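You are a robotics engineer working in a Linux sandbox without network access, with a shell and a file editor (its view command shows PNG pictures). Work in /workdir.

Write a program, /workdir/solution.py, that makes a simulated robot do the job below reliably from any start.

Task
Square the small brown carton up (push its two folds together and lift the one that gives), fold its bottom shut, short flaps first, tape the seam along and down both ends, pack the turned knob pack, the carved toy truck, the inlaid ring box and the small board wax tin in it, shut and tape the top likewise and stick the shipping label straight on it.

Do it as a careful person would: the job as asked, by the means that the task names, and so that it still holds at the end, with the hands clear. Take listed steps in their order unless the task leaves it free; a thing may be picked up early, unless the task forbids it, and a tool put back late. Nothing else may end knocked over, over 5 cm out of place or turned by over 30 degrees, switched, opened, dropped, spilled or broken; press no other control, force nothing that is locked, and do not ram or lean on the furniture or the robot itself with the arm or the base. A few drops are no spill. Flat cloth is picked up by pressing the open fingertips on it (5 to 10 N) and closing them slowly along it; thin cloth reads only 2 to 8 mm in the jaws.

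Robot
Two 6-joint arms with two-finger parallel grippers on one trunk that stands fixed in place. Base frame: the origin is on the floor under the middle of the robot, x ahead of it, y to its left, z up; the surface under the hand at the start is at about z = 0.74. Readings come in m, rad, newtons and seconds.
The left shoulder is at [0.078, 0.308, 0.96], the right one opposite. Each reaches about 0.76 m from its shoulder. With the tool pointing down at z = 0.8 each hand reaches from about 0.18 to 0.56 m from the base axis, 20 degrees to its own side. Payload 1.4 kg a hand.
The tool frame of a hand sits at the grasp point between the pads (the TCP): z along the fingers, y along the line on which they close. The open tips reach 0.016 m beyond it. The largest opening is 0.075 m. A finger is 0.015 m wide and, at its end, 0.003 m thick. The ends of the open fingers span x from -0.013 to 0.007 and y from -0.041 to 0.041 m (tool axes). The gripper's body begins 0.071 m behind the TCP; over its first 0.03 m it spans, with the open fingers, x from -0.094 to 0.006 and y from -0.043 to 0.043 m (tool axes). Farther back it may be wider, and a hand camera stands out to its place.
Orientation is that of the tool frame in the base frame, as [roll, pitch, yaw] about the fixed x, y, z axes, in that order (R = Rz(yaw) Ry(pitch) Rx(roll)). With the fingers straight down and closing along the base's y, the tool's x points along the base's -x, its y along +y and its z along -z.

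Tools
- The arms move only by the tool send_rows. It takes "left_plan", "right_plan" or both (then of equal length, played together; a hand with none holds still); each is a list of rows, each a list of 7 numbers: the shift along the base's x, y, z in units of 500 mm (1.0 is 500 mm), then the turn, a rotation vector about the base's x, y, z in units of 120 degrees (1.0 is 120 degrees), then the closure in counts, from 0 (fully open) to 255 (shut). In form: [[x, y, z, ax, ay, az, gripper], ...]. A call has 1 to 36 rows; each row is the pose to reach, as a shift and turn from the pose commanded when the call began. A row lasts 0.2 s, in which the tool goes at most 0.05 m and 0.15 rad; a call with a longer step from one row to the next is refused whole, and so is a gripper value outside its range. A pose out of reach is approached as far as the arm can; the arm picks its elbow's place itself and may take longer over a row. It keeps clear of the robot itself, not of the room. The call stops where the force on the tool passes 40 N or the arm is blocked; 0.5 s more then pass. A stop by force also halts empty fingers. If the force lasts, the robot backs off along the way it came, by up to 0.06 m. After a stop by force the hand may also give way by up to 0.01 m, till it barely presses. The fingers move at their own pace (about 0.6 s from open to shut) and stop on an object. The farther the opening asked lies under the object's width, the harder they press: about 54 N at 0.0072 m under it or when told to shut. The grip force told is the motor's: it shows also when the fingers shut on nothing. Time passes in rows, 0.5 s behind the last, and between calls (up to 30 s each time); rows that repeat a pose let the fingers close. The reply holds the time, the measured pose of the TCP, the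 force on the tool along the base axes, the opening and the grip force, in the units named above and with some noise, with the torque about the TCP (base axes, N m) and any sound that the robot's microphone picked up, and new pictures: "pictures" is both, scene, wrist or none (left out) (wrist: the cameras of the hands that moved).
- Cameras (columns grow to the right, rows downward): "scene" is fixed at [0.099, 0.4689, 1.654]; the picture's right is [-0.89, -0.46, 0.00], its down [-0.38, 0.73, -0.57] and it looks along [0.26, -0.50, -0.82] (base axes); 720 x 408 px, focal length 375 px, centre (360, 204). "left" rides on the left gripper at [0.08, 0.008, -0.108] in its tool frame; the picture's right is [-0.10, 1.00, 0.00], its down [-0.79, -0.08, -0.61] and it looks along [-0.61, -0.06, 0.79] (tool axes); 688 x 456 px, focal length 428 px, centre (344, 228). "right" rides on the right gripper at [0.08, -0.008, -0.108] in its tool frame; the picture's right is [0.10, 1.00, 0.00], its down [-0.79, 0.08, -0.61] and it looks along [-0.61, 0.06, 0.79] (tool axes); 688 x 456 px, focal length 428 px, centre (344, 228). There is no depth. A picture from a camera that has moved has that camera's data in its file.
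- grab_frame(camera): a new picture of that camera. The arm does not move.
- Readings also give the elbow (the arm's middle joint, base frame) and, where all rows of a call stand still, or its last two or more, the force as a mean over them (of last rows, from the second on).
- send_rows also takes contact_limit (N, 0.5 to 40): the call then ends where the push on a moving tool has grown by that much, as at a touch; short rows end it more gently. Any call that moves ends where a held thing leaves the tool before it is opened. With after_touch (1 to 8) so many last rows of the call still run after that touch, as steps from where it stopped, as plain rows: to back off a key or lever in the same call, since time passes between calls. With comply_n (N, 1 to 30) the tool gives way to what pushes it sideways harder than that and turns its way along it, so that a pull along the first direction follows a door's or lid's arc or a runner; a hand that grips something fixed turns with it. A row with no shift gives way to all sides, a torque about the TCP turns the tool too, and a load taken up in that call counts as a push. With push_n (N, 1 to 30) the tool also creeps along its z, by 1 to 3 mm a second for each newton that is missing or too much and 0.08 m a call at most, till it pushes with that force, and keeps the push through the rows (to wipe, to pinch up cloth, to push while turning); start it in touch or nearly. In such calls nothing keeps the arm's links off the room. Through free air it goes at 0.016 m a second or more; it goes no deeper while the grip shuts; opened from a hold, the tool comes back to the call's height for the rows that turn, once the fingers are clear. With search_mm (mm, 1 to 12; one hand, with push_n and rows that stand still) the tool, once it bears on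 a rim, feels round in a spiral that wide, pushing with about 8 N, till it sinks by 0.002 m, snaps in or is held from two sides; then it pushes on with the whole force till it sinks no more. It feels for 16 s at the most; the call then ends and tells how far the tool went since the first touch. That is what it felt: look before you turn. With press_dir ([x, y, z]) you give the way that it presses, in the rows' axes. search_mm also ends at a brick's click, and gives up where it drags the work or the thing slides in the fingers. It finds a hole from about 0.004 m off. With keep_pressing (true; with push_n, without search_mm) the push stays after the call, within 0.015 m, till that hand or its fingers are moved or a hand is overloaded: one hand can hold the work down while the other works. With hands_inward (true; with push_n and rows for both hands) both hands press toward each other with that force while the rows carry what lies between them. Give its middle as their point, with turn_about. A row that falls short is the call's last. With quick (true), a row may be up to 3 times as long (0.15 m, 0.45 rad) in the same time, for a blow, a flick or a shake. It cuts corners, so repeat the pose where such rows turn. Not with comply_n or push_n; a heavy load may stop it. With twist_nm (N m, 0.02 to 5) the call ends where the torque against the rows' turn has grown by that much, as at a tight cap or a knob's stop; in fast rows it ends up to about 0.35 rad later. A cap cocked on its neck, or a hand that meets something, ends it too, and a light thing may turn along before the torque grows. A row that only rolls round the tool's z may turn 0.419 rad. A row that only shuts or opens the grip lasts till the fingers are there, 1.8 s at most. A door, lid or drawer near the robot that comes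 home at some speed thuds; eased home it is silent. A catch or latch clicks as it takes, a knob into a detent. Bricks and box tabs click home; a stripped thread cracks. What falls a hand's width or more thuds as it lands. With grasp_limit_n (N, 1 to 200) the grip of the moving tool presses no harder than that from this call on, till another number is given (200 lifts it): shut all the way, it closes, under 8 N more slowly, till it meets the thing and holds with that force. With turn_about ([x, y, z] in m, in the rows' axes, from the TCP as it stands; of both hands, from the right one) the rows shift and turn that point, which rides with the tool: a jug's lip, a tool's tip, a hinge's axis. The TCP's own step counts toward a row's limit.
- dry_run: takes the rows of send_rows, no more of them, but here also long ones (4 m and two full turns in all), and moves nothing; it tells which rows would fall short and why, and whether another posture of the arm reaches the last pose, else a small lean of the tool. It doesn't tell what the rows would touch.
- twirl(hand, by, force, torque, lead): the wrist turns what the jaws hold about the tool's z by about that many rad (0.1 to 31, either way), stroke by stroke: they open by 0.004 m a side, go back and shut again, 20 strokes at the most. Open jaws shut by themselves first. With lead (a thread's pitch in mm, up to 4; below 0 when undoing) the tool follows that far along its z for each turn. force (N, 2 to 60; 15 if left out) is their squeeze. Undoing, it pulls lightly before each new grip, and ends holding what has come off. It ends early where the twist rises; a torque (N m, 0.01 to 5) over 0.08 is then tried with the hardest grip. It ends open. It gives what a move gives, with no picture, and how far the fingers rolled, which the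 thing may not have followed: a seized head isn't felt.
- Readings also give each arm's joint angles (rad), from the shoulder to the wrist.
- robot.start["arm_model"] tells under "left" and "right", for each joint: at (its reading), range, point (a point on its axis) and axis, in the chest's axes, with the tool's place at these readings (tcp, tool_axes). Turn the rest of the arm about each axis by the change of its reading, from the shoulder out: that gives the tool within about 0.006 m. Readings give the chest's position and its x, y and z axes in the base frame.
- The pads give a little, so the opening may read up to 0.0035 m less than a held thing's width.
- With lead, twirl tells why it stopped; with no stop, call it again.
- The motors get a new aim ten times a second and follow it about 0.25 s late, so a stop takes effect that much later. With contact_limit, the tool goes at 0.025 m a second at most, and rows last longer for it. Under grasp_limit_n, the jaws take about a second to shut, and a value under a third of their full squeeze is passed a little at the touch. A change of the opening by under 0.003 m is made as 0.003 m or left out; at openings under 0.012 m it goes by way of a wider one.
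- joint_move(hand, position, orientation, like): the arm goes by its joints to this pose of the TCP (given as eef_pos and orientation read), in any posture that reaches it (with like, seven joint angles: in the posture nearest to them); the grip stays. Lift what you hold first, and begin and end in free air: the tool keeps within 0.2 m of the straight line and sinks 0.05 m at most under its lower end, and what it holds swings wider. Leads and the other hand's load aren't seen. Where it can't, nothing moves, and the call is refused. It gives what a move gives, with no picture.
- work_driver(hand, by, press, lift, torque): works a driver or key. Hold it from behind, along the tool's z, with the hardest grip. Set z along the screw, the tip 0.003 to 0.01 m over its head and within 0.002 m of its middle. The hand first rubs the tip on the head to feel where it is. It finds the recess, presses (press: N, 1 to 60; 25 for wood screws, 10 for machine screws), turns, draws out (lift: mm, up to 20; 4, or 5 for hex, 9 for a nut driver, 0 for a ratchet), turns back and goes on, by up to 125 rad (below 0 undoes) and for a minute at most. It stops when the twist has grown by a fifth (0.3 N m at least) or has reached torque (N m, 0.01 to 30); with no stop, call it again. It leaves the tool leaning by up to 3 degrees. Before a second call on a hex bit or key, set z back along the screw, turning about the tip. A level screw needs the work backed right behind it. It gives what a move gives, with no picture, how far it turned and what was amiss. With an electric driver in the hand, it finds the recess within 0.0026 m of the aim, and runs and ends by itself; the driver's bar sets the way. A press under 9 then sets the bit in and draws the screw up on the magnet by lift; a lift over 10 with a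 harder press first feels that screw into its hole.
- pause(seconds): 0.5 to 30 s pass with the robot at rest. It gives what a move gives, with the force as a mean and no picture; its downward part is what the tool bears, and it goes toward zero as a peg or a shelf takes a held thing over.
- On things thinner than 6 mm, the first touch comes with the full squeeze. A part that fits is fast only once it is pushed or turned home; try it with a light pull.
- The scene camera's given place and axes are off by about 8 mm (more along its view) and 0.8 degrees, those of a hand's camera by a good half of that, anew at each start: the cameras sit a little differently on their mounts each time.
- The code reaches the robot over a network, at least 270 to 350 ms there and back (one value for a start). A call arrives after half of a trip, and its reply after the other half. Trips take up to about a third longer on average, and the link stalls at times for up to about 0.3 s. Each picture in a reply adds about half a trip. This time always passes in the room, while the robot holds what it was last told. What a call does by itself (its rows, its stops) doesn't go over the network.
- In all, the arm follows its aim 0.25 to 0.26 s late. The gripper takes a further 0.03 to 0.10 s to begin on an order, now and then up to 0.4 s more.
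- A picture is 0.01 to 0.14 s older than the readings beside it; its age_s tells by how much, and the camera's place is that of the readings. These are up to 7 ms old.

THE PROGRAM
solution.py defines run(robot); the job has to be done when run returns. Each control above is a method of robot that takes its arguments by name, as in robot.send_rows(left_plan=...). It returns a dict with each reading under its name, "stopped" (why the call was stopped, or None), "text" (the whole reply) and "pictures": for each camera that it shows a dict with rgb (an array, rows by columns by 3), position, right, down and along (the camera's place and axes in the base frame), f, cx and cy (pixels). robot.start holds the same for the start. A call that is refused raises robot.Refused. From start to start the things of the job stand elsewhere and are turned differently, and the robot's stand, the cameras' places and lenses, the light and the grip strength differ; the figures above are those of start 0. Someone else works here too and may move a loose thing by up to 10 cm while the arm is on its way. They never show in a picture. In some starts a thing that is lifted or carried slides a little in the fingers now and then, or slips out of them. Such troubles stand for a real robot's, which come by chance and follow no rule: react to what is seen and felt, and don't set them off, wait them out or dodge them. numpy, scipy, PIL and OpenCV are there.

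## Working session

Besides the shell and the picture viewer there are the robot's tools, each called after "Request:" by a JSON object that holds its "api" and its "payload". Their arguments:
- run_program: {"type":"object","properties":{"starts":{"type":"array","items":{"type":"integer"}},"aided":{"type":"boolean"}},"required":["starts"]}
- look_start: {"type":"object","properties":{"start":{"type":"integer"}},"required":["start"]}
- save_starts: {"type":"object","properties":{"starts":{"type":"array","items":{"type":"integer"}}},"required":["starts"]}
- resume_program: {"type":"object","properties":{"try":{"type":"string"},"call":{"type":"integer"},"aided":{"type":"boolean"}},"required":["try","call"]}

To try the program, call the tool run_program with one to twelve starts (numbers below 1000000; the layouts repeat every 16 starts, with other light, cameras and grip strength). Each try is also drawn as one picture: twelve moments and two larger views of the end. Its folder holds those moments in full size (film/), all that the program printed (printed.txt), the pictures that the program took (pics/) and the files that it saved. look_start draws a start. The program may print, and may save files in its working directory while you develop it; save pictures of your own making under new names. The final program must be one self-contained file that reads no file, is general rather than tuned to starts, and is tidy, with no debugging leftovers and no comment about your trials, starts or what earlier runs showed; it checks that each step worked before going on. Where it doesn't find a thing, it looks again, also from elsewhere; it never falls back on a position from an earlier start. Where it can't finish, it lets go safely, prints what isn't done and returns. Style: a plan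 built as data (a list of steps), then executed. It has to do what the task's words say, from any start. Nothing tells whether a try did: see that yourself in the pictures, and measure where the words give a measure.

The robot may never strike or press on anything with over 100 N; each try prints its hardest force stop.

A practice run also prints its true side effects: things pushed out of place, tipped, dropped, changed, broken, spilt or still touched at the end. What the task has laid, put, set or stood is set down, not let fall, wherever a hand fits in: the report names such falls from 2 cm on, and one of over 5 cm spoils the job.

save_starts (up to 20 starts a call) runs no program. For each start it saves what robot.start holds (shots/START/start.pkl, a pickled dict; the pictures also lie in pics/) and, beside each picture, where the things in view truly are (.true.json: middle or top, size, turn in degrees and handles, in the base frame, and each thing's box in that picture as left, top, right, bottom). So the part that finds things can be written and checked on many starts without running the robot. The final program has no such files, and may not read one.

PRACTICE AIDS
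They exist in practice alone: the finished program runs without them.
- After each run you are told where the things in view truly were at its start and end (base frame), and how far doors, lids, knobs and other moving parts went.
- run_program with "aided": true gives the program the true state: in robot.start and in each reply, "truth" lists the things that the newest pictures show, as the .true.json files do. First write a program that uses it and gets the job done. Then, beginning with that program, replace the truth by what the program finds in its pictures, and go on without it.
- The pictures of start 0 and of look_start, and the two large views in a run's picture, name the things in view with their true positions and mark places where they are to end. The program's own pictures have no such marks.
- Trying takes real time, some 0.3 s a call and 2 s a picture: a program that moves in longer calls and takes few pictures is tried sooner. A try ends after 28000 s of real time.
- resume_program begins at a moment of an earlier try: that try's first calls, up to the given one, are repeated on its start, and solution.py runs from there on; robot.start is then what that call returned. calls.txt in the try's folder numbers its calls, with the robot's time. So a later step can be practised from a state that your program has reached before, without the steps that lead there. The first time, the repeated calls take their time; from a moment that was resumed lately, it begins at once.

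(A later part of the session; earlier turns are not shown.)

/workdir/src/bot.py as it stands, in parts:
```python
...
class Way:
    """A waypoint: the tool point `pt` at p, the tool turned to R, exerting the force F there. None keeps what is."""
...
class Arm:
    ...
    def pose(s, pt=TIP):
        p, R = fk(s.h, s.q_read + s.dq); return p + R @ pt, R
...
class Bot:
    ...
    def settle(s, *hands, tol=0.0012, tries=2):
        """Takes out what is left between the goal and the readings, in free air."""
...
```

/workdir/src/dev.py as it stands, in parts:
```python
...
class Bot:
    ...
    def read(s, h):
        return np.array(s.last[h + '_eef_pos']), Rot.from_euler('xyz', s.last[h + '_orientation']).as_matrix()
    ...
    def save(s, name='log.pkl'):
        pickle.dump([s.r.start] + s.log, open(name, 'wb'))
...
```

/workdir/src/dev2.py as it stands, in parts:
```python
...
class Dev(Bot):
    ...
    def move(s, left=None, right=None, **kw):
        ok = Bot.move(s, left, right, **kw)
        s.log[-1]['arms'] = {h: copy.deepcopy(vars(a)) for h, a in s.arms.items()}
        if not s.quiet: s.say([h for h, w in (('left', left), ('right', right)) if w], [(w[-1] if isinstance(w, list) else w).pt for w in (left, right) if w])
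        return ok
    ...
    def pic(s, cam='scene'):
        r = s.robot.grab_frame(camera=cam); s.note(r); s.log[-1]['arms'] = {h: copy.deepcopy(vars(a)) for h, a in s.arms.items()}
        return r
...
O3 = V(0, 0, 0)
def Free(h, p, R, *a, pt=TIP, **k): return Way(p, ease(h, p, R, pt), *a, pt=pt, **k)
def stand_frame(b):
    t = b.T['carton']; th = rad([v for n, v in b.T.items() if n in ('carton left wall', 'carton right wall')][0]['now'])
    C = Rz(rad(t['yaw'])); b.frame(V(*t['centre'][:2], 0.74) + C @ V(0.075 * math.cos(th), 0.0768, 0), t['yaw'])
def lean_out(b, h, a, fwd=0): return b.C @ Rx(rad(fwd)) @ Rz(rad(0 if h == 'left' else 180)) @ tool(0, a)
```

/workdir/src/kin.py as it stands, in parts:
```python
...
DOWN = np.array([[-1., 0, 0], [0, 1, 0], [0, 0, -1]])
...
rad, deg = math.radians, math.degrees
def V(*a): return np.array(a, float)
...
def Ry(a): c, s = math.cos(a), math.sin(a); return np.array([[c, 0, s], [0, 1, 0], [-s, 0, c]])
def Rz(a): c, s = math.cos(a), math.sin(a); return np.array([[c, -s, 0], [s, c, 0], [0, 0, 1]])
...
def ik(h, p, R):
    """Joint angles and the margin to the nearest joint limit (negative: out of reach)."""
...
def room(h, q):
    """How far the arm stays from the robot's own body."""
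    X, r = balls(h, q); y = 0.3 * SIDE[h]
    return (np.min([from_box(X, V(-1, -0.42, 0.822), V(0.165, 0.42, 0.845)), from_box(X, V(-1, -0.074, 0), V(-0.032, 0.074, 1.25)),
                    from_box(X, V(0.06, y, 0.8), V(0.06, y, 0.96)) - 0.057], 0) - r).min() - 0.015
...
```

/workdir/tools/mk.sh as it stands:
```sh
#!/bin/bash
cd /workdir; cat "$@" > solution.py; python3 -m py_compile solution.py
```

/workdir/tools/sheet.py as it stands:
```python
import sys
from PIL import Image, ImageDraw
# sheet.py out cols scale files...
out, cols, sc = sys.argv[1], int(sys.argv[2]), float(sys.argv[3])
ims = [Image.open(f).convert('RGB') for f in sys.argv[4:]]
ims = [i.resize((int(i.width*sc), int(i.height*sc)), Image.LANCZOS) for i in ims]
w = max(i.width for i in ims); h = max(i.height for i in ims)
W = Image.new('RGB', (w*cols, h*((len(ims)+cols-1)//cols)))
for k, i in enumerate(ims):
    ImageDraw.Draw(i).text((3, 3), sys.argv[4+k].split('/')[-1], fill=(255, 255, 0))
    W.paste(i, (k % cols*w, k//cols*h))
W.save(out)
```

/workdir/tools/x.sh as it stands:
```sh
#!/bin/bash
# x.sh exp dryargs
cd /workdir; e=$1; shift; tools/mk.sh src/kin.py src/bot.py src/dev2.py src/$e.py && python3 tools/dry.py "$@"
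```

```bash
cd /workdir; cat src/e4.py src/e5.py; ls runs/007_start9/pics/*.png runs/008_start9/pics/*.png runs/009_start9/pics/*.png runs/010_start9/pics/*.png | tr '\n' ' '; python3 tools/sheet.py pics/a.png 4 0.68 runs/007_start9/pics/*.png
```

```text
def make(robot): return Bot(robot, 9)
ROLLER = V(-0.231, -0.034, -0.004)
def gun(x, z, incl):
    R = Rx(rad(85)) @ DOWN @ Rz(rad(incl))
    p = V(x, 0, z) - R @ ROLLER
    p[1] = -0.3 + (R @ TCP_OFF)[1]
    return p, R
def main(b):
    b.mv('left', V(0.25, 0.42, 0.98), DOWN, say=False)
    g = V(0.396, -0.530, 0.765)
    b.mv('right', g + V(0, 0, 0.1), DOWN, 90, hold=1)
    b.mv('right', g, step=0.02, hold=1); b.settle('right', g, DOWN, 1)
    b.mv('right', g=255, hold=4)
    b.mv('right', g + V(0, 0, 0.15), step=0.015, hold=3, pictures='wrist')
    b.pic()
    p, R = gun(0.56, 0.86, 25)
    b.jmv('right', p, R, 30, step=0.02, turn=0.07, hold=3, pictures='wrist')
    b.pic()
    b.mv('right', *gun(0.56, 0.80, 25), step=0.01, hold=2)
    b.mv('right', *gun(0.56, 0.77, 25), step=0.005, hold=2)
    b.mv('right', *gun(0.56, 0.75, 25), step=0.005, hold=2, pictures='wrist')
    b.pic()
    b.mv('right', *gun(0.50, 0.75, 25), step=0.008, hold=2)
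    b.mv('right', *gun(0.44, 0.75, 25), step=0.008, hold=2, pictures='wrist')
    b.pic()
    b.mv('right', *gun(0.43, 0.83, 25), step=0.008, hold=2, pictures='wrist')
    b.pic()
    for a in (50, 75, 100):
        b.go({'right': [gun(0.43, 0.83, k) for k in np.linspace(a - 25, a, 6)[1:]]}, hold=2)
        b.pic()
def make(robot): return Bot(robot, 9, ('/workdir/runs/007_start9/log.pkl', 10))
ROLLER = V(-0.231, -0.034, -0.004)
def gun(x, z, incl, F=0, Fx=0):
    R = Rx(rad(86)) @ DOWN @ Rz(rad(incl))
    p = V(x + 0.02, 0, z) - R @ ROLLER
    p[1] = -0.3 + (R @ TCP_OFF)[1]
    q = ik('right', p, R)[0]
    w = sum(np.r_[f, np.cross(R @ a, f)] for a, f in [(V(-0.1, 0.015, 0), V(0, 0, 4)), (ROLLER, V(Fx, 0, -F))])
    q = q + jac('right', q).T @ w / STIFF; q[4] = max(q[4], 0.06); q[0] += 0.052 / (x - 0.06) + 0.005; x0 = x
    return fk('right', q)
def main(b):
    def go(*a, **k):
        b.jmv('right', *gun(*a), 8, hold=2, **k); p, R = b.pose('right'); print('   roller', np.round((p + R @ ROLLER) * 1000))
    go(0.515, 0.80, 30); go(0.515, 0.763, 30, 8); go(0.47, 0.763, 30, 8); go(0.42, 0.763, 30, 8); go(0.39, 0.763, 30, 8)
    go(0.39, 0.763, 30, 0); go(0.39, 0.85, 30, 0); b.pic()
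    b.jmv('right', V(0.3, -0.4, 0.95), tool(-20, 0), 16); b.pic()
runs/007_start9/pics/000_left.png runs/007_start9/pics/000_right.png runs/007_start9/pics/000_scene.png runs/007_start9/pics/008_right.png runs/007_start9/pics/009_scene.png runs/007_start9/pics/010_right.png runs/007_start9/pics/012_scene.png runs/007_start9/pics/015_right.png runs/007_start9/pics/017_scene.png runs/007_start9/pics/019_right.png runs/007_start9/pics/021_scene.png runs/007_start9/pics/022_right.png runs/007_start9/pics/023_scene.png runs/007_start9/pics/025_scene.png runs/007_start9/pics/027_scene.png runs/007_start9/pics/029_scene.png runs/008_start9/pics/021_scene.png runs/008_start9/pics/025_scene.png runs/008_start9/pics/029_scene.png runs/008_start9/pics/037_scene.png runs/008_start9/pics/041_scene.png runs/009_start9/pics/027_scene.png runs/009_start9/pics/029_scene.png runs/010_start9/pics/000_left.png runs/010_start9/pics/000_right.png runs/010_start9/pics/000_scene.png runs/010_start9/pics/008_scene.png runs/010_start9/pics/010_scene.png runs/010_start9/pics/012_scene.png runs/010_start9/pics/014_scene.png 
```

View /workdir/pics/a.png

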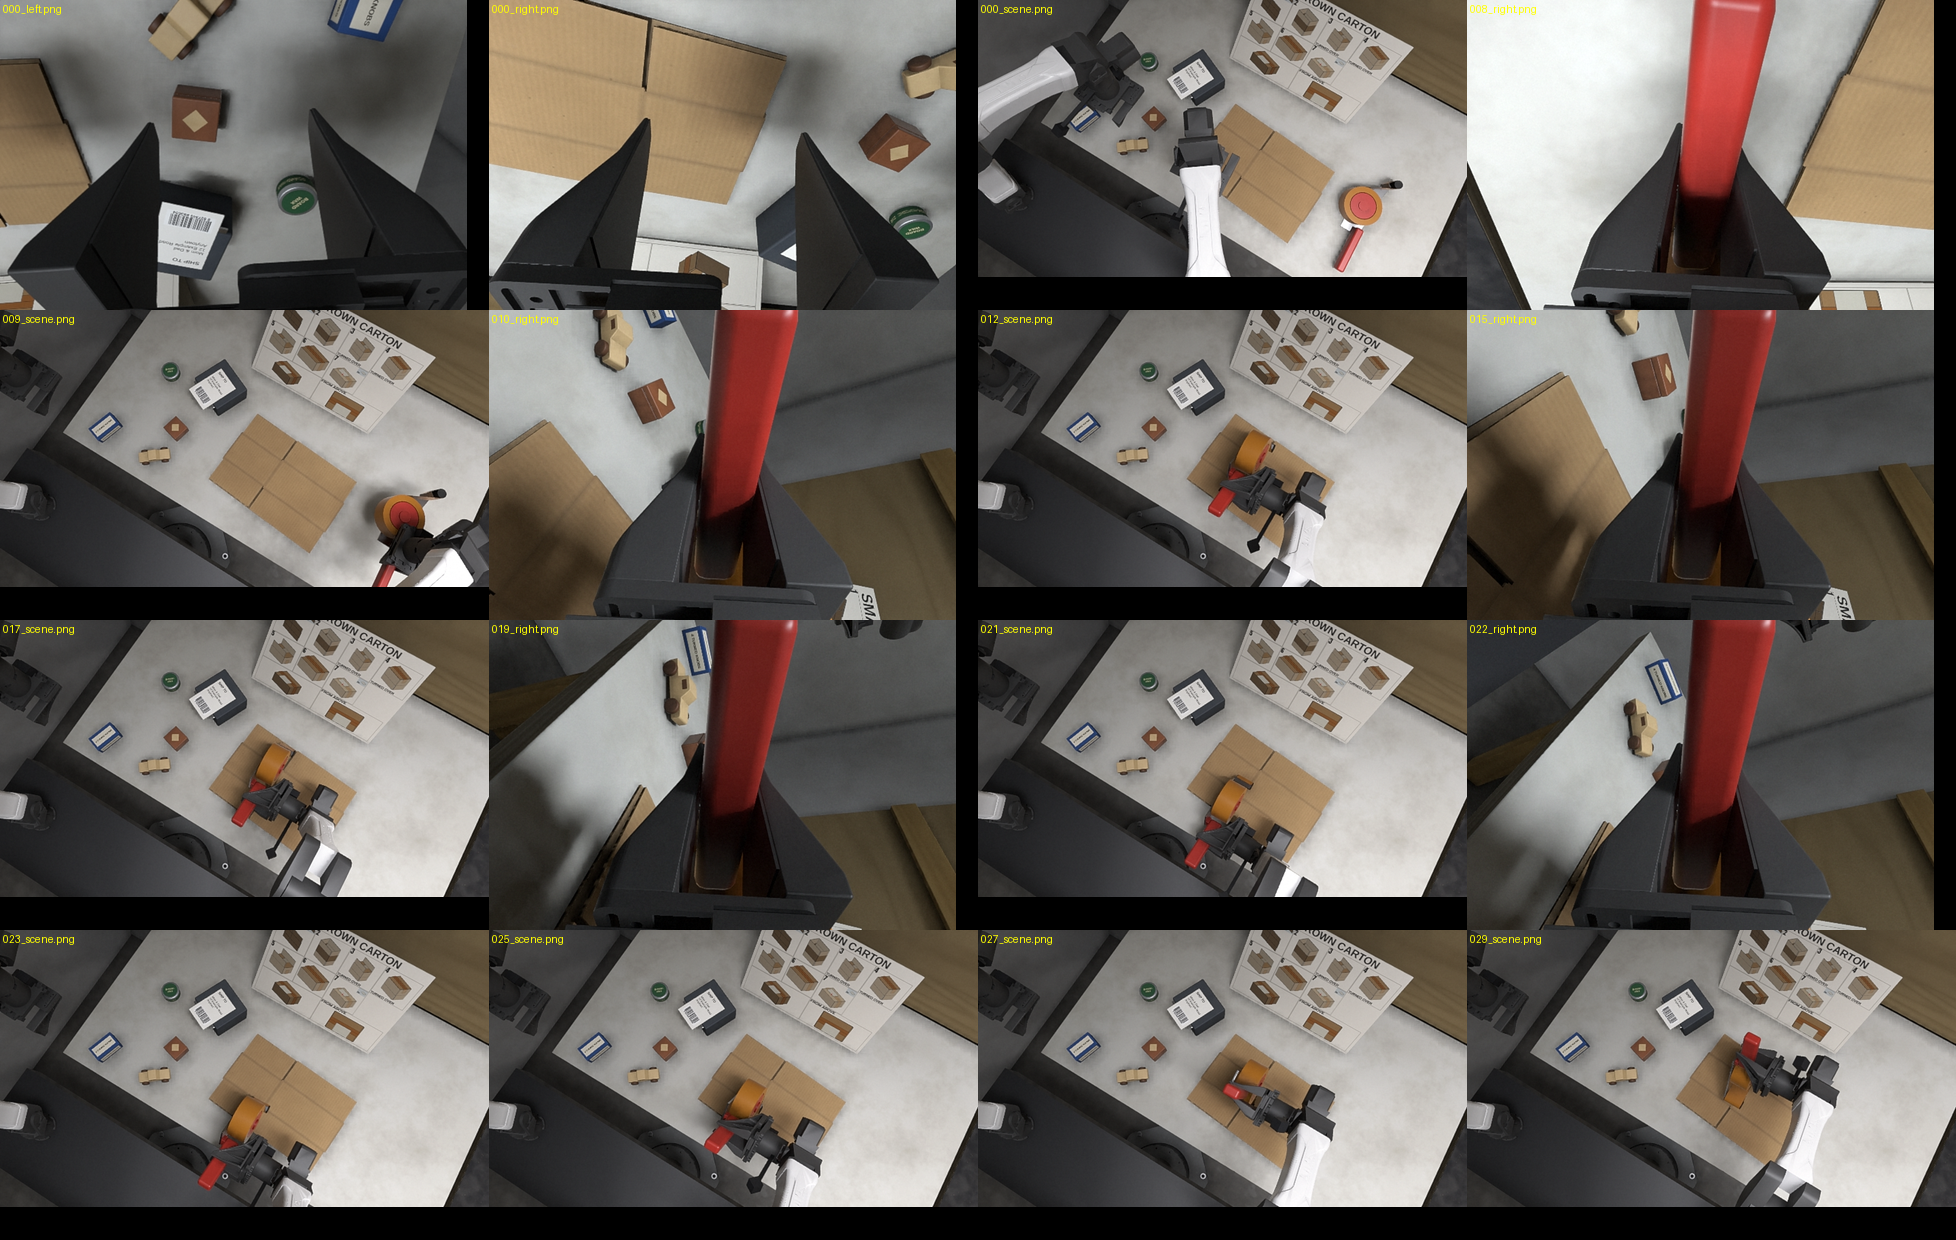

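```bash
cd /workdir; python3 tools/sheet.py pics/a.png 5 0.5 runs/006_start9/pics/*right.png runs/003_start7/pics/*right.png; cat runs/008_start9/printed.txt | head -30
```

```text
#11 r p[353 -134 907] e[-8 -1 -19] r[-5 5 -0] F[-2 1 -4] gap 21.8/57
   roller [ 546. -155.  777.]
#12 r p[356 -135 886] e[-5 -2 -13] r[-4 3 0] F[-2 0 -1] gap 21.8/57
   roller [ 555. -153.  765.]
#13 r p[354 -134 888] e[5 -1 -0] r[-0 -7 0] F[-2 0 1] gap 21.8/57
   roller [ 550. -149.  760.]
#14 r p[354 -134 885] e[18 -2 16] r[4 -18 0] F[2 0 6] gap 21.8/57
   roller [ 547. -150.  755.]
#15 pic 
#16 r p[305 -134 886] e[18 -2 12] r[5 -17 -0] F[2 -1 4] gap 21.8/57
   roller [ 496. -148.  753.]
#17 r p[255 -134 887] e[17 -2 9] r[5 -15 -0] F[2 0 4] gap 21.8/57
   roller [ 444. -149.  752.]
#18 pic 
#19 r p[254 -133 888] e[-6 -0 -6] r[-1 3 0] F[-0 0 -4] gap 21.8/57
   roller [ 451. -147.  762.]
#20 r p[226 -133 952] e[-3 0 -10] r[-2 5 -0] F[2 0 -4] gap 21.8/57
   roller [ 419. -150.  821.]
#21 pic 
#22 r p[461 -130 1050] e[-1 2 -19] r[-3 4 -0] F[-3 2 -4] gap 21.8/57
   roller [ 528. -159.  828.]
#23 r p[463 -131 989] e[-2 1 -14] r[-3 3 0] F[0 -1 -3] gap 21.8/57
   roller [ 533. -159.  768.]
#24 r p[464 -132 981] e[6 -2 27] r[4 -7 -0] F[1 -0 5] gap 21.8/57
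   roller [ 528. -155.  757.]
#25 r p[415 -132 979] e[7 -2 21] r[5 -7 0] F[3 -0 4] gap 21.8/57
   roller [ 482. -152.  756.]
#26 r p[363 -132 980] e[5 -3 18] r[5 -6 -0] F[2 -0 4] gap 21.8/57
   roller [ 426. -152.  756.]
#27 pic 
```

View /workdir/pics/a.png

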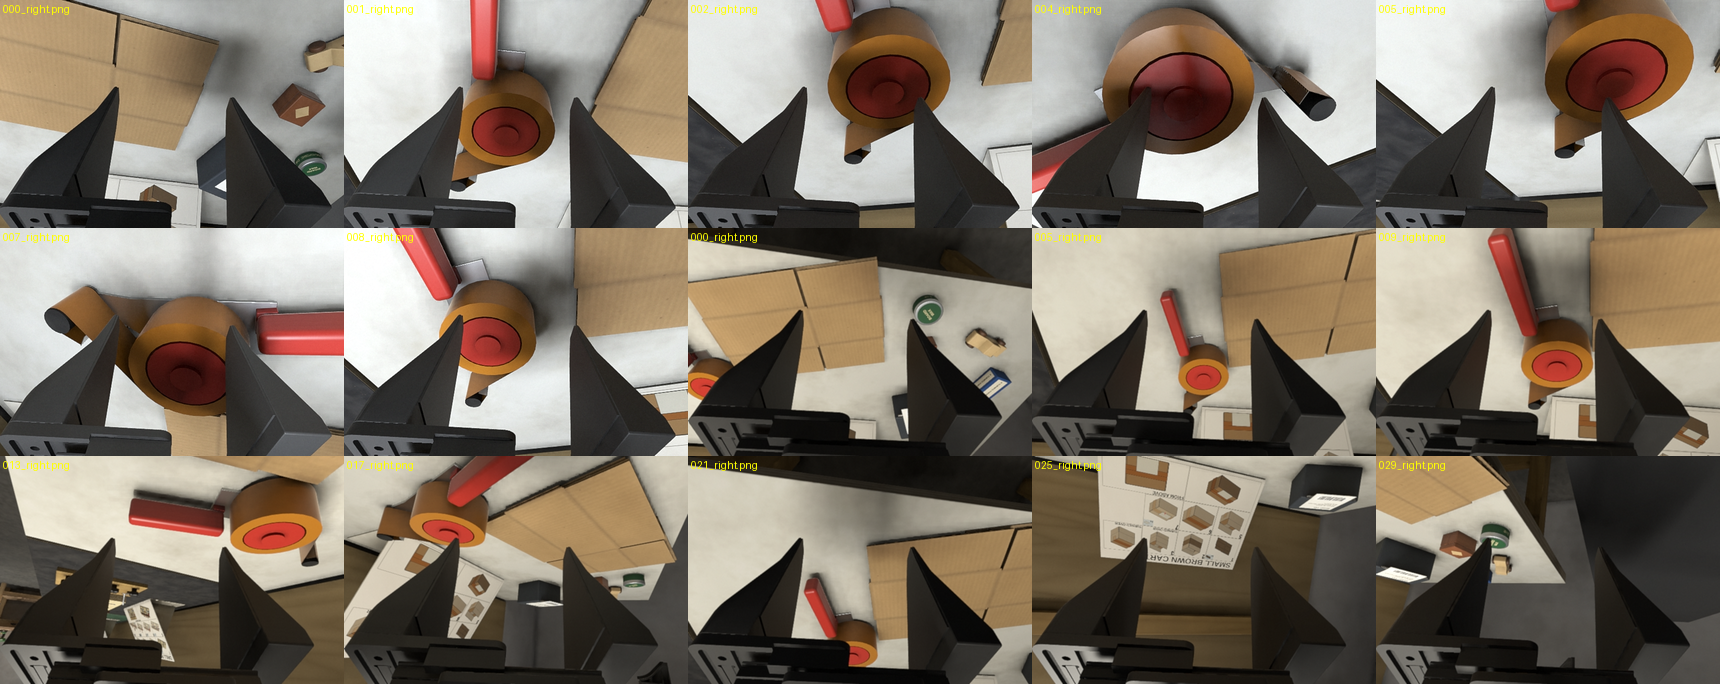

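```bash
cd /workdir; python3 - <<'E'
from PIL import Image
a=Image.open('runs/006_start9/pics/004_right.png').crop((380,20,660,290)).resize((840,810),Image.LANCZOS)
b=Image.open('runs/006_start9/pics/007_right.png').crop((60,70,340,340)).resize((840,840),Image.LANCZOS)
W=Image.new('RGB',(1680,840)); W.paste(a,(0,0)); W.paste(b,(840,0)); W.save('pics/a.png')
E
```

```text
(no output)
```

View /workdir/pics/a.png

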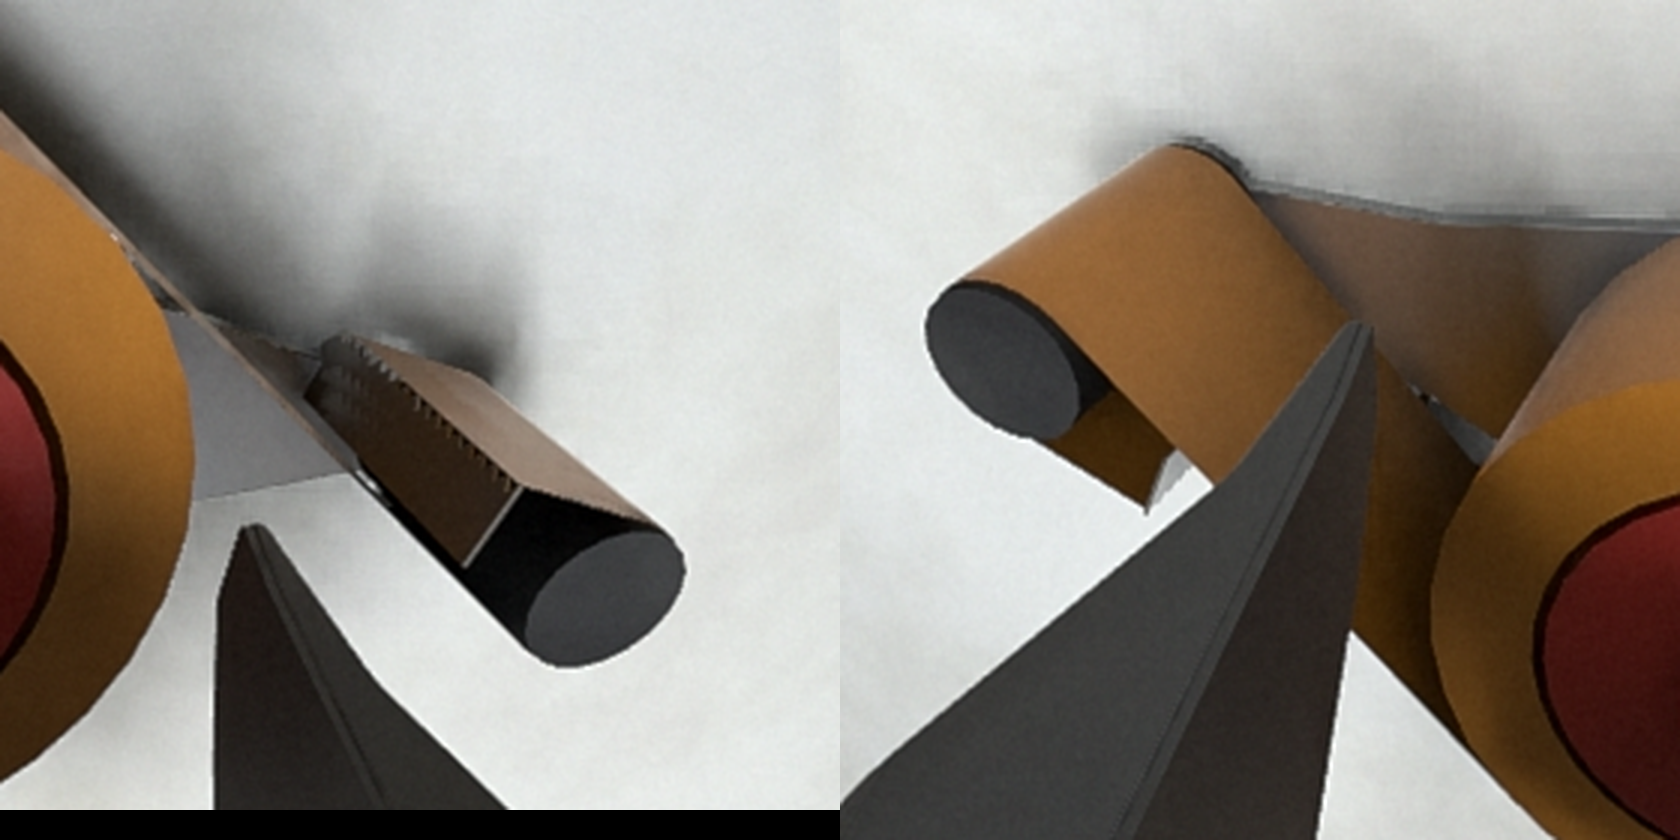

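```bash
cd /workdir; cat > /tmp/f2.py <<'E'
exec(open('src/kin.py').read())
import itertools
U=V(0,0,1); ROLLER=V(0.151,-0.052,0.029)
def gunR(d,i):
    i=rad(i); x=-d*math.cos(i)-U*math.sin(i); y=-d*math.sin(i)+U*math.cos(i); return np.array([x,y,np.cross(x,y)]).T
def path(rim):
    return [(-.1255,rim-.045,68),(-.1255,rim,62),(-.06,rim+.0155,50),(0,rim+.0155,45),(.11,rim+.0155,45),(.1255,rim-.045,45),(.1255,rim-.045,75)]
res=[]
for rev,tau,gx in itertools.product((0,1),(-45,-30,-15,0,15,30,45,60),(-0.04,-0.08)):
    G=Ry(-rad(tau))@DOWN@Rz(rad(180*rev)); g=V(gx,-0.018,0.027)
    for az in range(0,360,15):
        d=Rz(rad(az))[:,0]; ok=[]
        for cx,cy in itertools.product((0.30,0.34,0.38,0.42,0.46),(-0.3,-0.25,-0.2,-0.15,-0.1,-0.05,0,0.05)):
            m=9
            for rim in (0.9165,0.845):
                for s,z,i in path(rim):
                    R=gunR(d,i); p=V(cx,cy,z)+d*s+R@(g-ROLLER)
                    q,mm=ik('right',p,R@G); m=min(m,mm)
                    if m<0.08: break
                    if room('right',q)<0: m=-1; break
                if m<0.08: break
            if m>=0.08: ok.append((cx,cy))
        if len(ok)>=4: res.append((len(ok),rev,tau,gx,az,{x:(min(b for a,b in ok if a==x),max(b for a,b in ok if a==x)) for x in sorted({a for a,b in ok})}))
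for rev in (0,1):
    for r in sorted([r for r in res if r[1]==rev],key=lambda r:-r[0])[:22]: print(r)
E
time python3 /tmp/f2.py
```

```text
(4, 0, 60, -0.04, 210, {0.34: (0, 0.05), 0.38: (-0.05, 0)})
(39, 1, 15, -0.04, 120, {0.3: (-0.25, 0.05), 0.34: (-0.3, 0.05), 0.38: (-0.3, 0.05), 0.42: (-0.3, 0.05), 0.46: (-0.3, 0.05)})
(35, 1, 0, -0.08, 105, {0.3: (-0.3, 0), 0.34: (-0.3, 0), 0.38: (-0.3, 0), 0.42: (-0.3, 0), 0.46: (-0.3, 0)})
(33, 1, 0, -0.08, 120, {0.3: (-0.05, 0.05), 0.34: (-0.25, 0.05), 0.38: (-0.25, 0.05), 0.42: (-0.3, 0.05), 0.46: (-0.3, 0.05)})
(31, 1, 30, -0.04, 135, {0.34: (-0.25, 0.05), 0.38: (-0.3, 0.05), 0.42: (-0.3, 0.05), 0.46: (-0.3, 0.05)})
(30, 1, 15, -0.04, 105, {0.3: (-0.3, -0.05), 0.34: (-0.3, -0.05), 0.38: (-0.3, -0.05), 0.42: (-0.3, -0.05), 0.46: (-0.3, -0.05)})
(30, 1, 15, -0.08, 120, {0.3: (-0.05, 0), 0.34: (-0.3, 0), 0.38: (-0.3, 0), 0.42: (-0.3, 0), 0.46: (-0.3, 0)})
(28, 1, 0, -0.04, 105, {0.3: (-0.05, 0.05), 0.34: (-0.05, 0.05), 0.38: (-0.25, 0.05), 0.42: (-0.3, 0.05), 0.46: (-0.3, 0)})
(28, 1, 0, -0.08, 90, {0.3: (-0.3, -0.05), 0.34: (-0.3, -0.05), 0.38: (-0.3, -0.05), 0.42: (-0.3, -0.1), 0.46: (-0.3, -0.1)})
(28, 1, 30, -0.04, 120, {0.3: (-0.25, -0.1), 0.34: (-0.3, -0.05), 0.38: (-0.3, -0.05), 0.42: (-0.3, -0.05), 0.46: (-0.3, -0.05)})
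(27, 1, 0, -0.04, 120, {0.3: (0, 0.05), 0.34: (-0.15, 0.05), 0.38: (-0.2, 0.05), 0.42: (-0.25, 0.05), 0.46: (-0.25, 0.05)})
(26, 1, 15, -0.04, 135, {0.34: (-0.25, 0.05), 0.38: (-0.2, 0.05), 0.42: (-0.2, 0.05), 0.46: (-0.25, 0.05)})
(26, 1, 15, -0.08, 135, {0.34: (-0.25, 0.05), 0.38: (-0.3, 0.05), 0.42: (-0.3, 0.05), 0.46: (-0.3, 0.05)})
(25, 1, 15, -0.08, 105, {0.3: (-0.3, -0.1), 0.34: (-0.3, -0.1), 0.38: (-0.3, -0.1), 0.42: (-0.3, -0.1), 0.46: (-0.3, -0.1)})
(23, 1, 45, -0.04, 135, {0.34: (-0.25, -0.05), 0.38: (-0.3, -0.05), 0.42: (-0.3, -0.05), 0.46: (-0.3, -0.05)})
(22, 1, 30, -0.04, 150, {0.34: (-0.2, -0.2), 0.38: (-0.2, 0.05), 0.42: (-0.25, 0.05), 0.46: (-0.3, 0.05)})
(22, 1, 30, -0.08, 135, {0.34: (0, 0), 0.38: (-0.3, 0), 0.42: (-0.3, 0), 0.46: (-0.3, 0)})
(22, 1, 45, -0.04, 150, {0.34: (0.05, 0.05), 0.38: (-0.2, 0.05), 0.42: (-0.25, 0.05), 0.46: (-0.3, 0.05)})
(21, 1, 0, -0.04, 90, {0.3: (-0.05, 0), 0.34: (-0.1, 0), 0.38: (-0.15, 0), 0.42: (-0.3, -0.05), 0.46: (-0.3, -0.05)})
(21, 1, 0, -0.08, 135, {0.34: (-0.2, 0.05), 0.38: (-0.2, 0.05), 0.42: (-0.2, 0.05), 0.46: (-0.2, 0.05)})
(20, 1, 0, -0.04, 135, {0.34: (-0.1, 0.05), 0.38: (-0.15, 0.05), 0.42: (-0.15, 0.05), 0.46: (-0.2, 0.05)})
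(20, 1, 15, -0.04, 90, {0.3: (-0.3, -0.15), 0.34: (-0.3, -0.15), 0.38: (-0.3, -0.15), 0.42: (-0.3, -0.15), 0.46: (-0.3, -0.15)})
(20, 1, 30, -0.08, 120, {0.34: (-0.3, -0.1), 0.38: (-0.3, -0.1), 0.42: (-0.3, -0.1), 0.46: (-0.3, -0.1)})
real	0m5.419s
user	0m5.462s
sys	0m0.056s
```

```bash
cd /workdir; cat >> src/dev2.py <<'E'
UP = V(0, 0, 1); ROLLER = V(0.151, -0.052, 0.029); REV = DOWN @ Rz(math.pi); GRASP = V(-0.055, -0.018, 0.025)
ROLL_PT = REV.T @ (ROLLER - GRASP); GUN_LOAD = (REV.T @ (V(0.03, -0.005, 0.025) - GRASP), 4.0)
def gunR(d, i):
    i = rad(i); x = -d * math.cos(i) - UP * math.sin(i); y = -d * math.sin(i) + UP * math.cos(i)
    return np.array([x, y, np.cross(x, y)]).T
E
cat > src/e14.py <<'E'
def make(robot): return Dev(robot, 9, ('034_start9', 121))
def main(b):
    W, F = b.W, b.F; stand_frame(b); b.quiet = True
    g = V(0.396, -0.530, 0.765); up = V(0, 0, 0.1)
    b.move(left=Free('left', W(-150, 0, 300), lean_out(b, 'left', 50), 0, joints=True), right=[Way(W(220, 0, 280), pt=O3), Way(g + up, DOWN, 90, pt=O3, joints=True)], hold=1)
    b.move(right=Way(g, pt=O3), step=0.02, hold=1); b.settle('right')
    b.move(right=Way(grip=255, pt=O3), hold=4)
    b.right.load = (DOWN.T @ V(0.11, 0.013, 0), 4.0); Z = Rz(rad(62)); g2 = V(0.37, -0.55, 0.765)
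    b.move(right=[Way(g + up / 4, pt=O3), Way(g2 + up / 4, Z @ DOWN, pt=O3), Way(g2 + up / 20, pt=O3)], step=0.015, hold=1); b.settle('right')
    b.right.load = None
    b.move(right=Way(g2, pt=O3), hold=1); p, R = b.right.pose(O3); Z = Rz(math.atan2(-R[1, 0], -R[0, 0])); g3 = V(*p[:2], 0.765) + Z @ V(0.025, 0, 0)
    b.move(right=Way(grip=90, pt=O3), hold=3)
    b.move(right=[Way(g2 + up, pt=O3), Way(g3 + up, Z @ REV, pt=O3, joints=True)], turn=0.14, hold=1, pictures='wrist')
    b.move(right=Way(g3, pt=O3), step=0.02, hold=1); b.settle('right')
    b.move(right=Way(grip=255, pt=O3), hold=4, pictures='wrist')
    b.right.load = GUN_LOAD; b.quiet = False
    b.move(right=Way(g3 + up * 1.8, pt=O3), step=0.015, hold=1, pictures='wrist')
    d = -b.C[:, 0]
    b.move(right=Way(W(190, 0, 170), gunR(d, 66) @ REV, pt=ROLL_PT, joints=True), turn=0.08, hold=2, pictures='both')
    b.settle('right')
    b.move(left=Free('left', W(-80, 3, 250), lean_out(b, 'left', 50), 0), hold=1); b.settle('left')
    for z, f in ((215, 3), (195, 6), (181, 8)):
        b.move(left=Way(W(-80, 0, z), F=(0, 0, -f)), step=0.01, hold=2)
    b.pic()
E
tools/x.sh e14 034_start9 121
```

```text
TROUBLE the right arm cannot reach [ 0.349 -0.33   1.02 ] [-0.62  0.02  1.96  1.55  0.44 -2.81]
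```

```bash
cd /workdir; sed -i "s/Way(W(220, 0, 280), pt=O3), /Way(V(0.36, -0.42, 0.96), tool(-20, 10), pt=O3, joints=True), /" src/e14.py; tools/x.sh e14 034_start9 121
```

```text
dry ok
```

Request:
{"api": "resume_program", "payload": {"try": "034_start9", "call": 121, "aided": true}}

```text
start 9: the program ran to its end; ended at 330 s after 26 calls; force stops 0; side effects: gp carton back bottom is still touched; gp carton front bottom is still touched; gp gun is still touched; picture: runs/035_start9/film.png
truly, at the start (base frame, m): small brown carton middle [0.464, -0.133, 0.742], turned -95.0 degrees; turned knob pack middle [0.32, 0.332, 0.758], turned -18.0 degrees; small brown carton inside top [0.419, -0.129, 0.818], turned -95.0 degrees; carved toy truck middle [0.323, 0.158, 0.759], turned -51.0 degrees; inlaid ring box middle [0.426, 0.146, 0.759], turned -104.0 degrees; small board wax tin middle [0.573, 0.263, 0.755], turned -50.0 degrees; shipping label middle [0.575, 0.106, 0.815], turned -115.0 degrees; small brown carton left bottom flap middle [0.382, -0.091, 0.748], turned to 0.0 degrees (shut 90.0, open 0.0); small brown carton front bottom flap middle [0.375, -0.125, 0.742], turned to 0.0 degrees (shut 90.0, open 0.0); small brown carton left wall middle [0.467, -0.098, 0.748], turned to 2.0 degrees (shut 90.0, open 0.0); small brown carton back bottom flap middle [0.362, -0.274, 0.751], turned to 0.0 degrees (shut 90.0, open 0.0); small brown carton left top flap middle [0.552, -0.106, 0.748], turned to 0.0 degrees (shut 90.0, open 0.0); small brown carton back wall middle [0.45, -0.283, 0.751], turned to 178.0 degrees (shut 90.0, open 0.0); small brown carton front top flap middle [0.552, -0.141, 0.742], turned to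 0.0 degrees (shut 90.0, open 0.0); label feeder middle [0.599, 0.095, 0.777], turned -115.0 degrees; small brown carton back top flap middle [0.538, -0.291, 0.751], turned to 0.0 degrees (shut 90.0, open 0.0)
truly, at the end (base frame, m): small brown carton middle [0.288, -0.104, 0.866], turned -94.0 degrees; small brown carton inside top [0.364, -0.109, 0.911], turned -94.0 degrees; carved toy truck middle [0.323, 0.158, 0.759], turned -51.0 degrees; small board wax tin middle [0.573, 0.263, 0.755], turned -50.0 degrees; shipping label middle [0.575, 0.106, 0.815], turned -115.0 degrees; small brown carton left bottom flap middle [0.369, -0.036, 0.913], turned to 89.9 degrees (shut 90.0, open 0.0); red tape gun middle [0.342, -0.284, 1.068], turned -92.0 degrees; small brown carton back bottom flap middle [0.409, -0.114, 0.938], turned to 56.4 degrees (shut 90.0, open 0.0); small brown carton front bottom flap middle [0.325, -0.106, 0.923], turned to 81.6 degrees (shut 90.0, open 0.0); small brown carton back wall middle [0.441, -0.116, 0.866], turned to 90.8 degrees (shut 90.0, open 0.0); small brown carton right bottom flap middle [0.36, -0.183, 0.914], turned to 89.0 degrees (shut 90.0, open 0.0); small brown carton right wall middle [0.357, -0.221, 0.866], turned to 89.2 degrees (shut 90.0, open 0.0); small brown carton right top flap middle [0.357, -0.221, 0.782], turned to 0.0 degrees (shut 90.0, open 0.0); label feeder middle [0.599, 0.095, 0.777], turned -115.0 degrees
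truly, parts that move: small brown carton left bottom flap turns from 90 (shut) to 0 (open) degrees: 0 at the start, 0 to 90.2 on the way, 89.9 at the end; small brown carton front bottom flap turns from 90 (shut) to 0 (open) degrees: 0 at the start, -0.1 to 81.6 on the way, 81.6 at the end; small brown carton left wall turns from 90 (shut) to 0 (open) degrees: 2 at the start, 2 to 92.3 on the way, 89.1 at the end; small brown carton back bottom flap turns from 90 (shut) to 0 (open) degrees: 0 at the start, -1.4 to 67.7 on the way, 56.4 at the end; small brown carton left top flap turns from 90 (shut) to 0 (open) degrees: 0 at the start, 0 to 0 on the way, 0 at the end; small brown carton back wall turns from 90 (shut) to 0 (open) degrees: 178 at the start, 87.7 to 178 on the way, 90.8 at the end; small brown carton front top flap turns from 90 (shut) to 0 (open) degrees: 0 at the start, 0 to 0 on the way, 0 at the end; small brown carton back top flap turns from 90 (shut) to 0 (open) degrees: 0 at the start, 0 to 1.2 on the way, 0.8 at the end
#137 r [418 50 205] F[0 -0 0] gap 21.8 bb=37 bt=1 fb=47 lb=90 lW=89 rb=87 rW=89 c[288 -104 866] -94 t90
#138 r [190 0 173] F[-0 -1 1] gap 21.8 bb=37 fb=47 lb=90 rb=87 rW=89 c[288 -104 866] -94 t90
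#139 r [136 21 371] F[-0 -7 1] gap 21.8 bb=37 fb=47 lb=90 rb=87 rW=89 c[288 -104 866] -94 t90
#140 r [138 18 372] F[0 -2 1] gap 21.8 bb=37 fb=47 lb=90 rb=87 rW=89 c[288 -104 866] -94 t90
#141 l [-77 -1 257] F[-1 -0 1] bb=37 fb=47 lb=90 rb=87 rW=89 c[288 -104 866] -94 t90
#142 l [-79 2 248] F[-0 -0 1] bb=37 fb=47 lb=90 rb=87 rW=89 c[288 -104 866] -94 t90
#143 l [-80 3 249] F[-0 -0 1] bb=37 fb=47 lb=90 rb=87 rW=89 c[288 -104 866] -94 t90
#144 l [-77 2 215] F[-1 -1 -2] bb=46 fb=60 lb=90 rb=87 rW=89 c[288 -104 866] -94 t90
#145 l [-75 6 201] F[-3 -2 -4] bb=55 fb=75 lb=90 rb=88 rW=89 c[288 -104 866] -94 t90
#146 l [-73 9 194] F[-3 -2 -7] bb=56 fb=82 lb=90 rb=89 rW=89 c[288 -104 866] -94 t90
```

```bash
cd /workdir; ls runs/035_start9/pics; python3 tools/sheet.py pics/a.png 3 0.9 runs/035_start9/pics/*.png; python3 - <<'E'
import pickle
L=pickle.load(open('runs/035_start9/log.pkl','rb'))
for t in L[-1]['truth']:
    if 'gun' in t['name']: print(t)
E
```

```text
177_right.json
177_right.png
182_right.json
182_right.png
183_right.json
183_right.png
184_right.json
184_right.png
184_scene.json
184_scene.png
193_scene.json
193_scene.png
{'name': 'red tape gun', 'centre': [0.342, -0.284, 1.068], 'size': [0.307, 0.125, 0.058], 'yaw': -92.0, 'tilt': 91, 'foot_top_z': [0.902, 1.234], 'handles': [[0.345, -0.229, 1.146]]}
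```

View /workdir/pics/a.png

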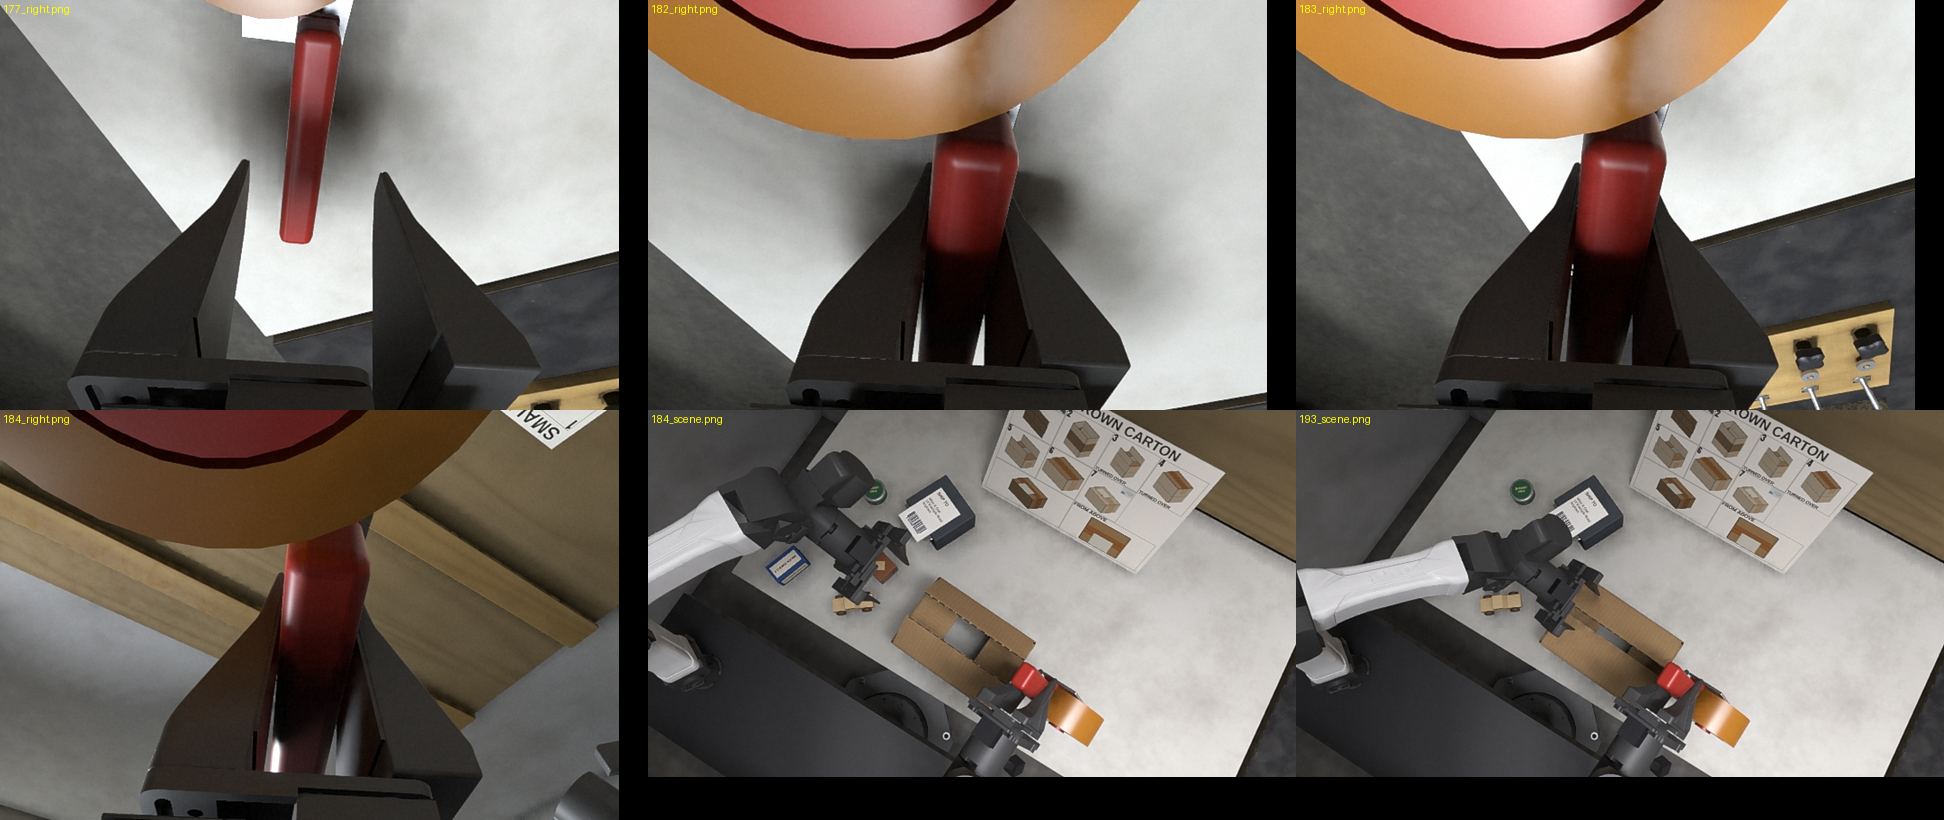

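```bash
cd /workdir; cat > src/e15.py <<'E'
def make(robot): return Dev(robot, 9, ('035_start9', 147))
def main(b):
    W, F = b.W, b.F; stand_frame(b); d = -b.C[:, 0]
    for g in (80, 130, 160):
        b.move(left=Way(W(-80, 0, 181), F=(0, 0, -9), grip=g), hold=4)
    def gun(x, z, i, fx=0, fz=0, y=0): return Way(W(x, y, z), gunR(d, i) @ REV, pt=ROLL_PT, F=F(fx, 0, fz))
    b.move(right=gun(140, 135, 68), step=0.015, hold=2)
    b.move(right=gun(126, 135, 68, -2), step=0.015, hold=2)
    b.move(right=gun(126, 135, 68, -4), step=0.015, hold=2); b.pic()
    b.move(right=gun(126, 170, 68, -4), step=0.01, hold=1); b.pic()
    b.move(right=[gun(122, 186, 64, -3, -3), gun(110, 192, 60, 0, -5), gun(80, 192, 55, 0, -6)], step=0.01, hold=1); b.pic()
    b.move(right=[gun(30, 192, 50, 0, -6)], step=0.01, hold=1); b.pic()
E
tools/x.sh e15 035_start9 147
```

```text
dry ok
```

Request:
{"api": "resume_program", "payload": {"try": "035_start9", "call": 147, "aided": true}}

```text
start 9: the program ran to its end; ended at 348 s after 13 calls; force stops 0; side effects: gp carton back bottom is still touched; gp gun is still touched; picture: runs/036_start9/film.png
truly, at the start (base frame, m): small brown carton middle [0.464, -0.133, 0.742], turned -95.0 degrees; turned knob pack middle [0.32, 0.332, 0.758], turned -18.0 degrees; small brown carton inside top [0.419, -0.129, 0.818], turned -95.0 degrees; carved toy truck middle [0.323, 0.158, 0.759], turned -51.0 degrees; inlaid ring box middle [0.426, 0.146, 0.759], turned -104.0 degrees; small board wax tin middle [0.573, 0.263, 0.755], turned -50.0 degrees; shipping label middle [0.575, 0.106, 0.815], turned -115.0 degrees; small brown carton left bottom flap middle [0.382, -0.091, 0.748], turned to 0.0 degrees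 (shut 90.0, open 0.0); small brown carton front bottom flap middle [0.375, -0.125, 0.742], turned to 0.0 degrees (shut 90.0, open 0.0); small brown carton left wall middle [0.467, -0.098, 0.748], turned to 2.0 degrees (shut 90.0, open 0.0); small brown carton back bottom flap middle [0.362, -0.274, 0.751], turned to 0.0 degrees (shut 90.0, open 0.0); small brown carton left top flap middle [0.552, -0.106, 0.748], turned to 0.0 degrees (shut 90.0, open 0.0); small brown carton back wall middle [0.45, -0.283, 0.751], turned to 178.0 degrees (shut 90.0, open 0.0); small brown carton front top flap middle [0.552, -0.141, 0.742], turned to 0.0 degrees (shut 90.0, open 0.0); label feeder middle [0.599, 0.095, 0.777], turned -115.0 degrees; small brown carton back top flap middle [0.538, -0.291, 0.751], turned to 0.0 degrees (shut 90.0, open 0.0)
truly, at the end (base frame, m): small brown carton middle [0.281, -0.027, 0.866], turned -93.0 degrees; small brown carton inside top [0.358, -0.031, 0.911], turned -93.0 degrees; carved toy truck middle [0.323, 0.158, 0.759], turned -51.0 degrees; small board wax tin middle [0.573, 0.263, 0.755], turned -50.0 degrees; shipping label middle [0.575, 0.106, 0.815], turned -115.0 degrees; small brown carton back bottom flap middle [0.412, -0.04, 0.948], turned to 35.3 degrees (shut 90.0, open 0.0); red tape gun middle [0.357, -0.111, 1.035], turned -96.0 degrees; small brown carton left bottom flap middle [0.36, 0.039, 0.913], turned to 89.9 degrees (shut 90.0, open 0.0); small brown carton back wall middle [0.434, -0.041, 0.866], turned to 92.6 degrees (shut 90.0, open 0.0); small brown carton front bottom flap middle [0.313, -0.029, 0.939], turned to 55.5 degrees (shut 90.0, open 0.0); small brown carton right bottom flap middle [0.356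, -0.108, 0.914], turned to 88.4 degrees (shut 90.0, open 0.0); small brown carton left wall middle [0.364, 0.078, 0.866], turned to 87.4 degrees (shut 90.0, open 0.0); small brown carton right wall middle [0.352, -0.146, 0.866], turned to 87.4 degrees (shut 90.0, open 0.0); label feeder middle [0.599, 0.095, 0.777], turned -115.0 degrees; carton leaflet middle [0.815, -0.155, 0.873], turned -90.0 degrees
truly, parts that move: small brown carton left bottom flap turns from 90 (shut) to 0 (open) degrees: 0 at the start, 0 to 89.9 on the way, 89.9 at the end; small brown carton front bottom flap turns from 90 (shut) to 0 (open) degrees: 0 at the start, 0 to 82.7 on the way, 55.5 at the end; small brown carton left wall turns from 90 (shut) to 0 (open) degrees: 2 at the start, 2 to 89.2 on the way, 87.4 at the end; small brown carton back bottom flap turns from 90 (shut) to 0 (open) degrees: 0 at the start, 0 to 58.8 on the way, 35.3 at the end; small brown carton left top flap turns from 90 (shut) to 0 (open) degrees: 0 at the start, 0 to 0 on the way, 0 at the end; small brown carton back wall turns from 90 (shut) to 0 (open) degrees: 178 at the start, 90.8 to 178 on the way, 92.6 at the end; small brown carton front top flap turns from 90 (shut) to 0 (open) degrees: 0 at the start, 0 to 0 on the way, 0 at the end; small brown carton back top flap turns from 90 (shut) to 0 (open) degrees: 0 at the start, 0 to 0 on the way, 0 at the end
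#148 l [-73 13 192] F[-4 -3 -7] gap 51.1 bb=59 fb=48 lb=90 lW=89 rb=88 rW=89 c[281 -103 866] -94 t90
#149 l [-73 17 195] F[-4 -4 -7] gap 37.2 bb=56 fb=48 lb=90 lW=89 rb=88 rW=89 c[282 -103 866] -93 t90
  NOTE stopped in row 2 (left hand): the held thing left the tool; the commanded pose is now the measured one []
#150 l [-68 29 212] F[0 0 0] gap 27.1 bb=38 fb=48 lb=90 lW=89 rb=87 rW=89 c[283 -104 866] -93 t90
#151 r [147 -18 106] F[-1 -3 11] gap 21.8 bb=38 fb=48 lb=90 lW=89 rb=87 rW=89 c[282 -102 866] -94 t90
#152 r [120 -17 105] F[-1 -2 12] gap 21.8 bb=37 fb=46 lb=90 lW=87 rb=88 rW=87 c[282 -80 867] -94 t90
#153 r [88 -10 110] F[1 -3 12] gap 21.8 bb=37 fb=46 lb=90 lW=87 rb=88 rW=87 c[282 -60 866] -91 t90
#155 r [84 -8 149] F[1 -3 10] gap 21.8 bb=37 fb=46 lb=90 lW=87 rb=88 rW=87 c[282 -60 866] -91 t90
#157 r [88 -24 147] F[-2 7 12] gap 21.8 bb=36 fb=51 lb=90 lW=87 rb=88 rW=87 c[281 -39 866] -93 t90
  NOTE None ['right hand out of reach, approached as far as the arm can: row 4 (row 4: the arm would meet the other arm; short by 0.006 m and 0.0 rad)']
#159 r [62 -24 152] F[1 1 -4] gap 21.8 bb=35 fb=56 lb=90 lW=87 rb=88 rW=87 c[281 -27 866] -93 t90
```

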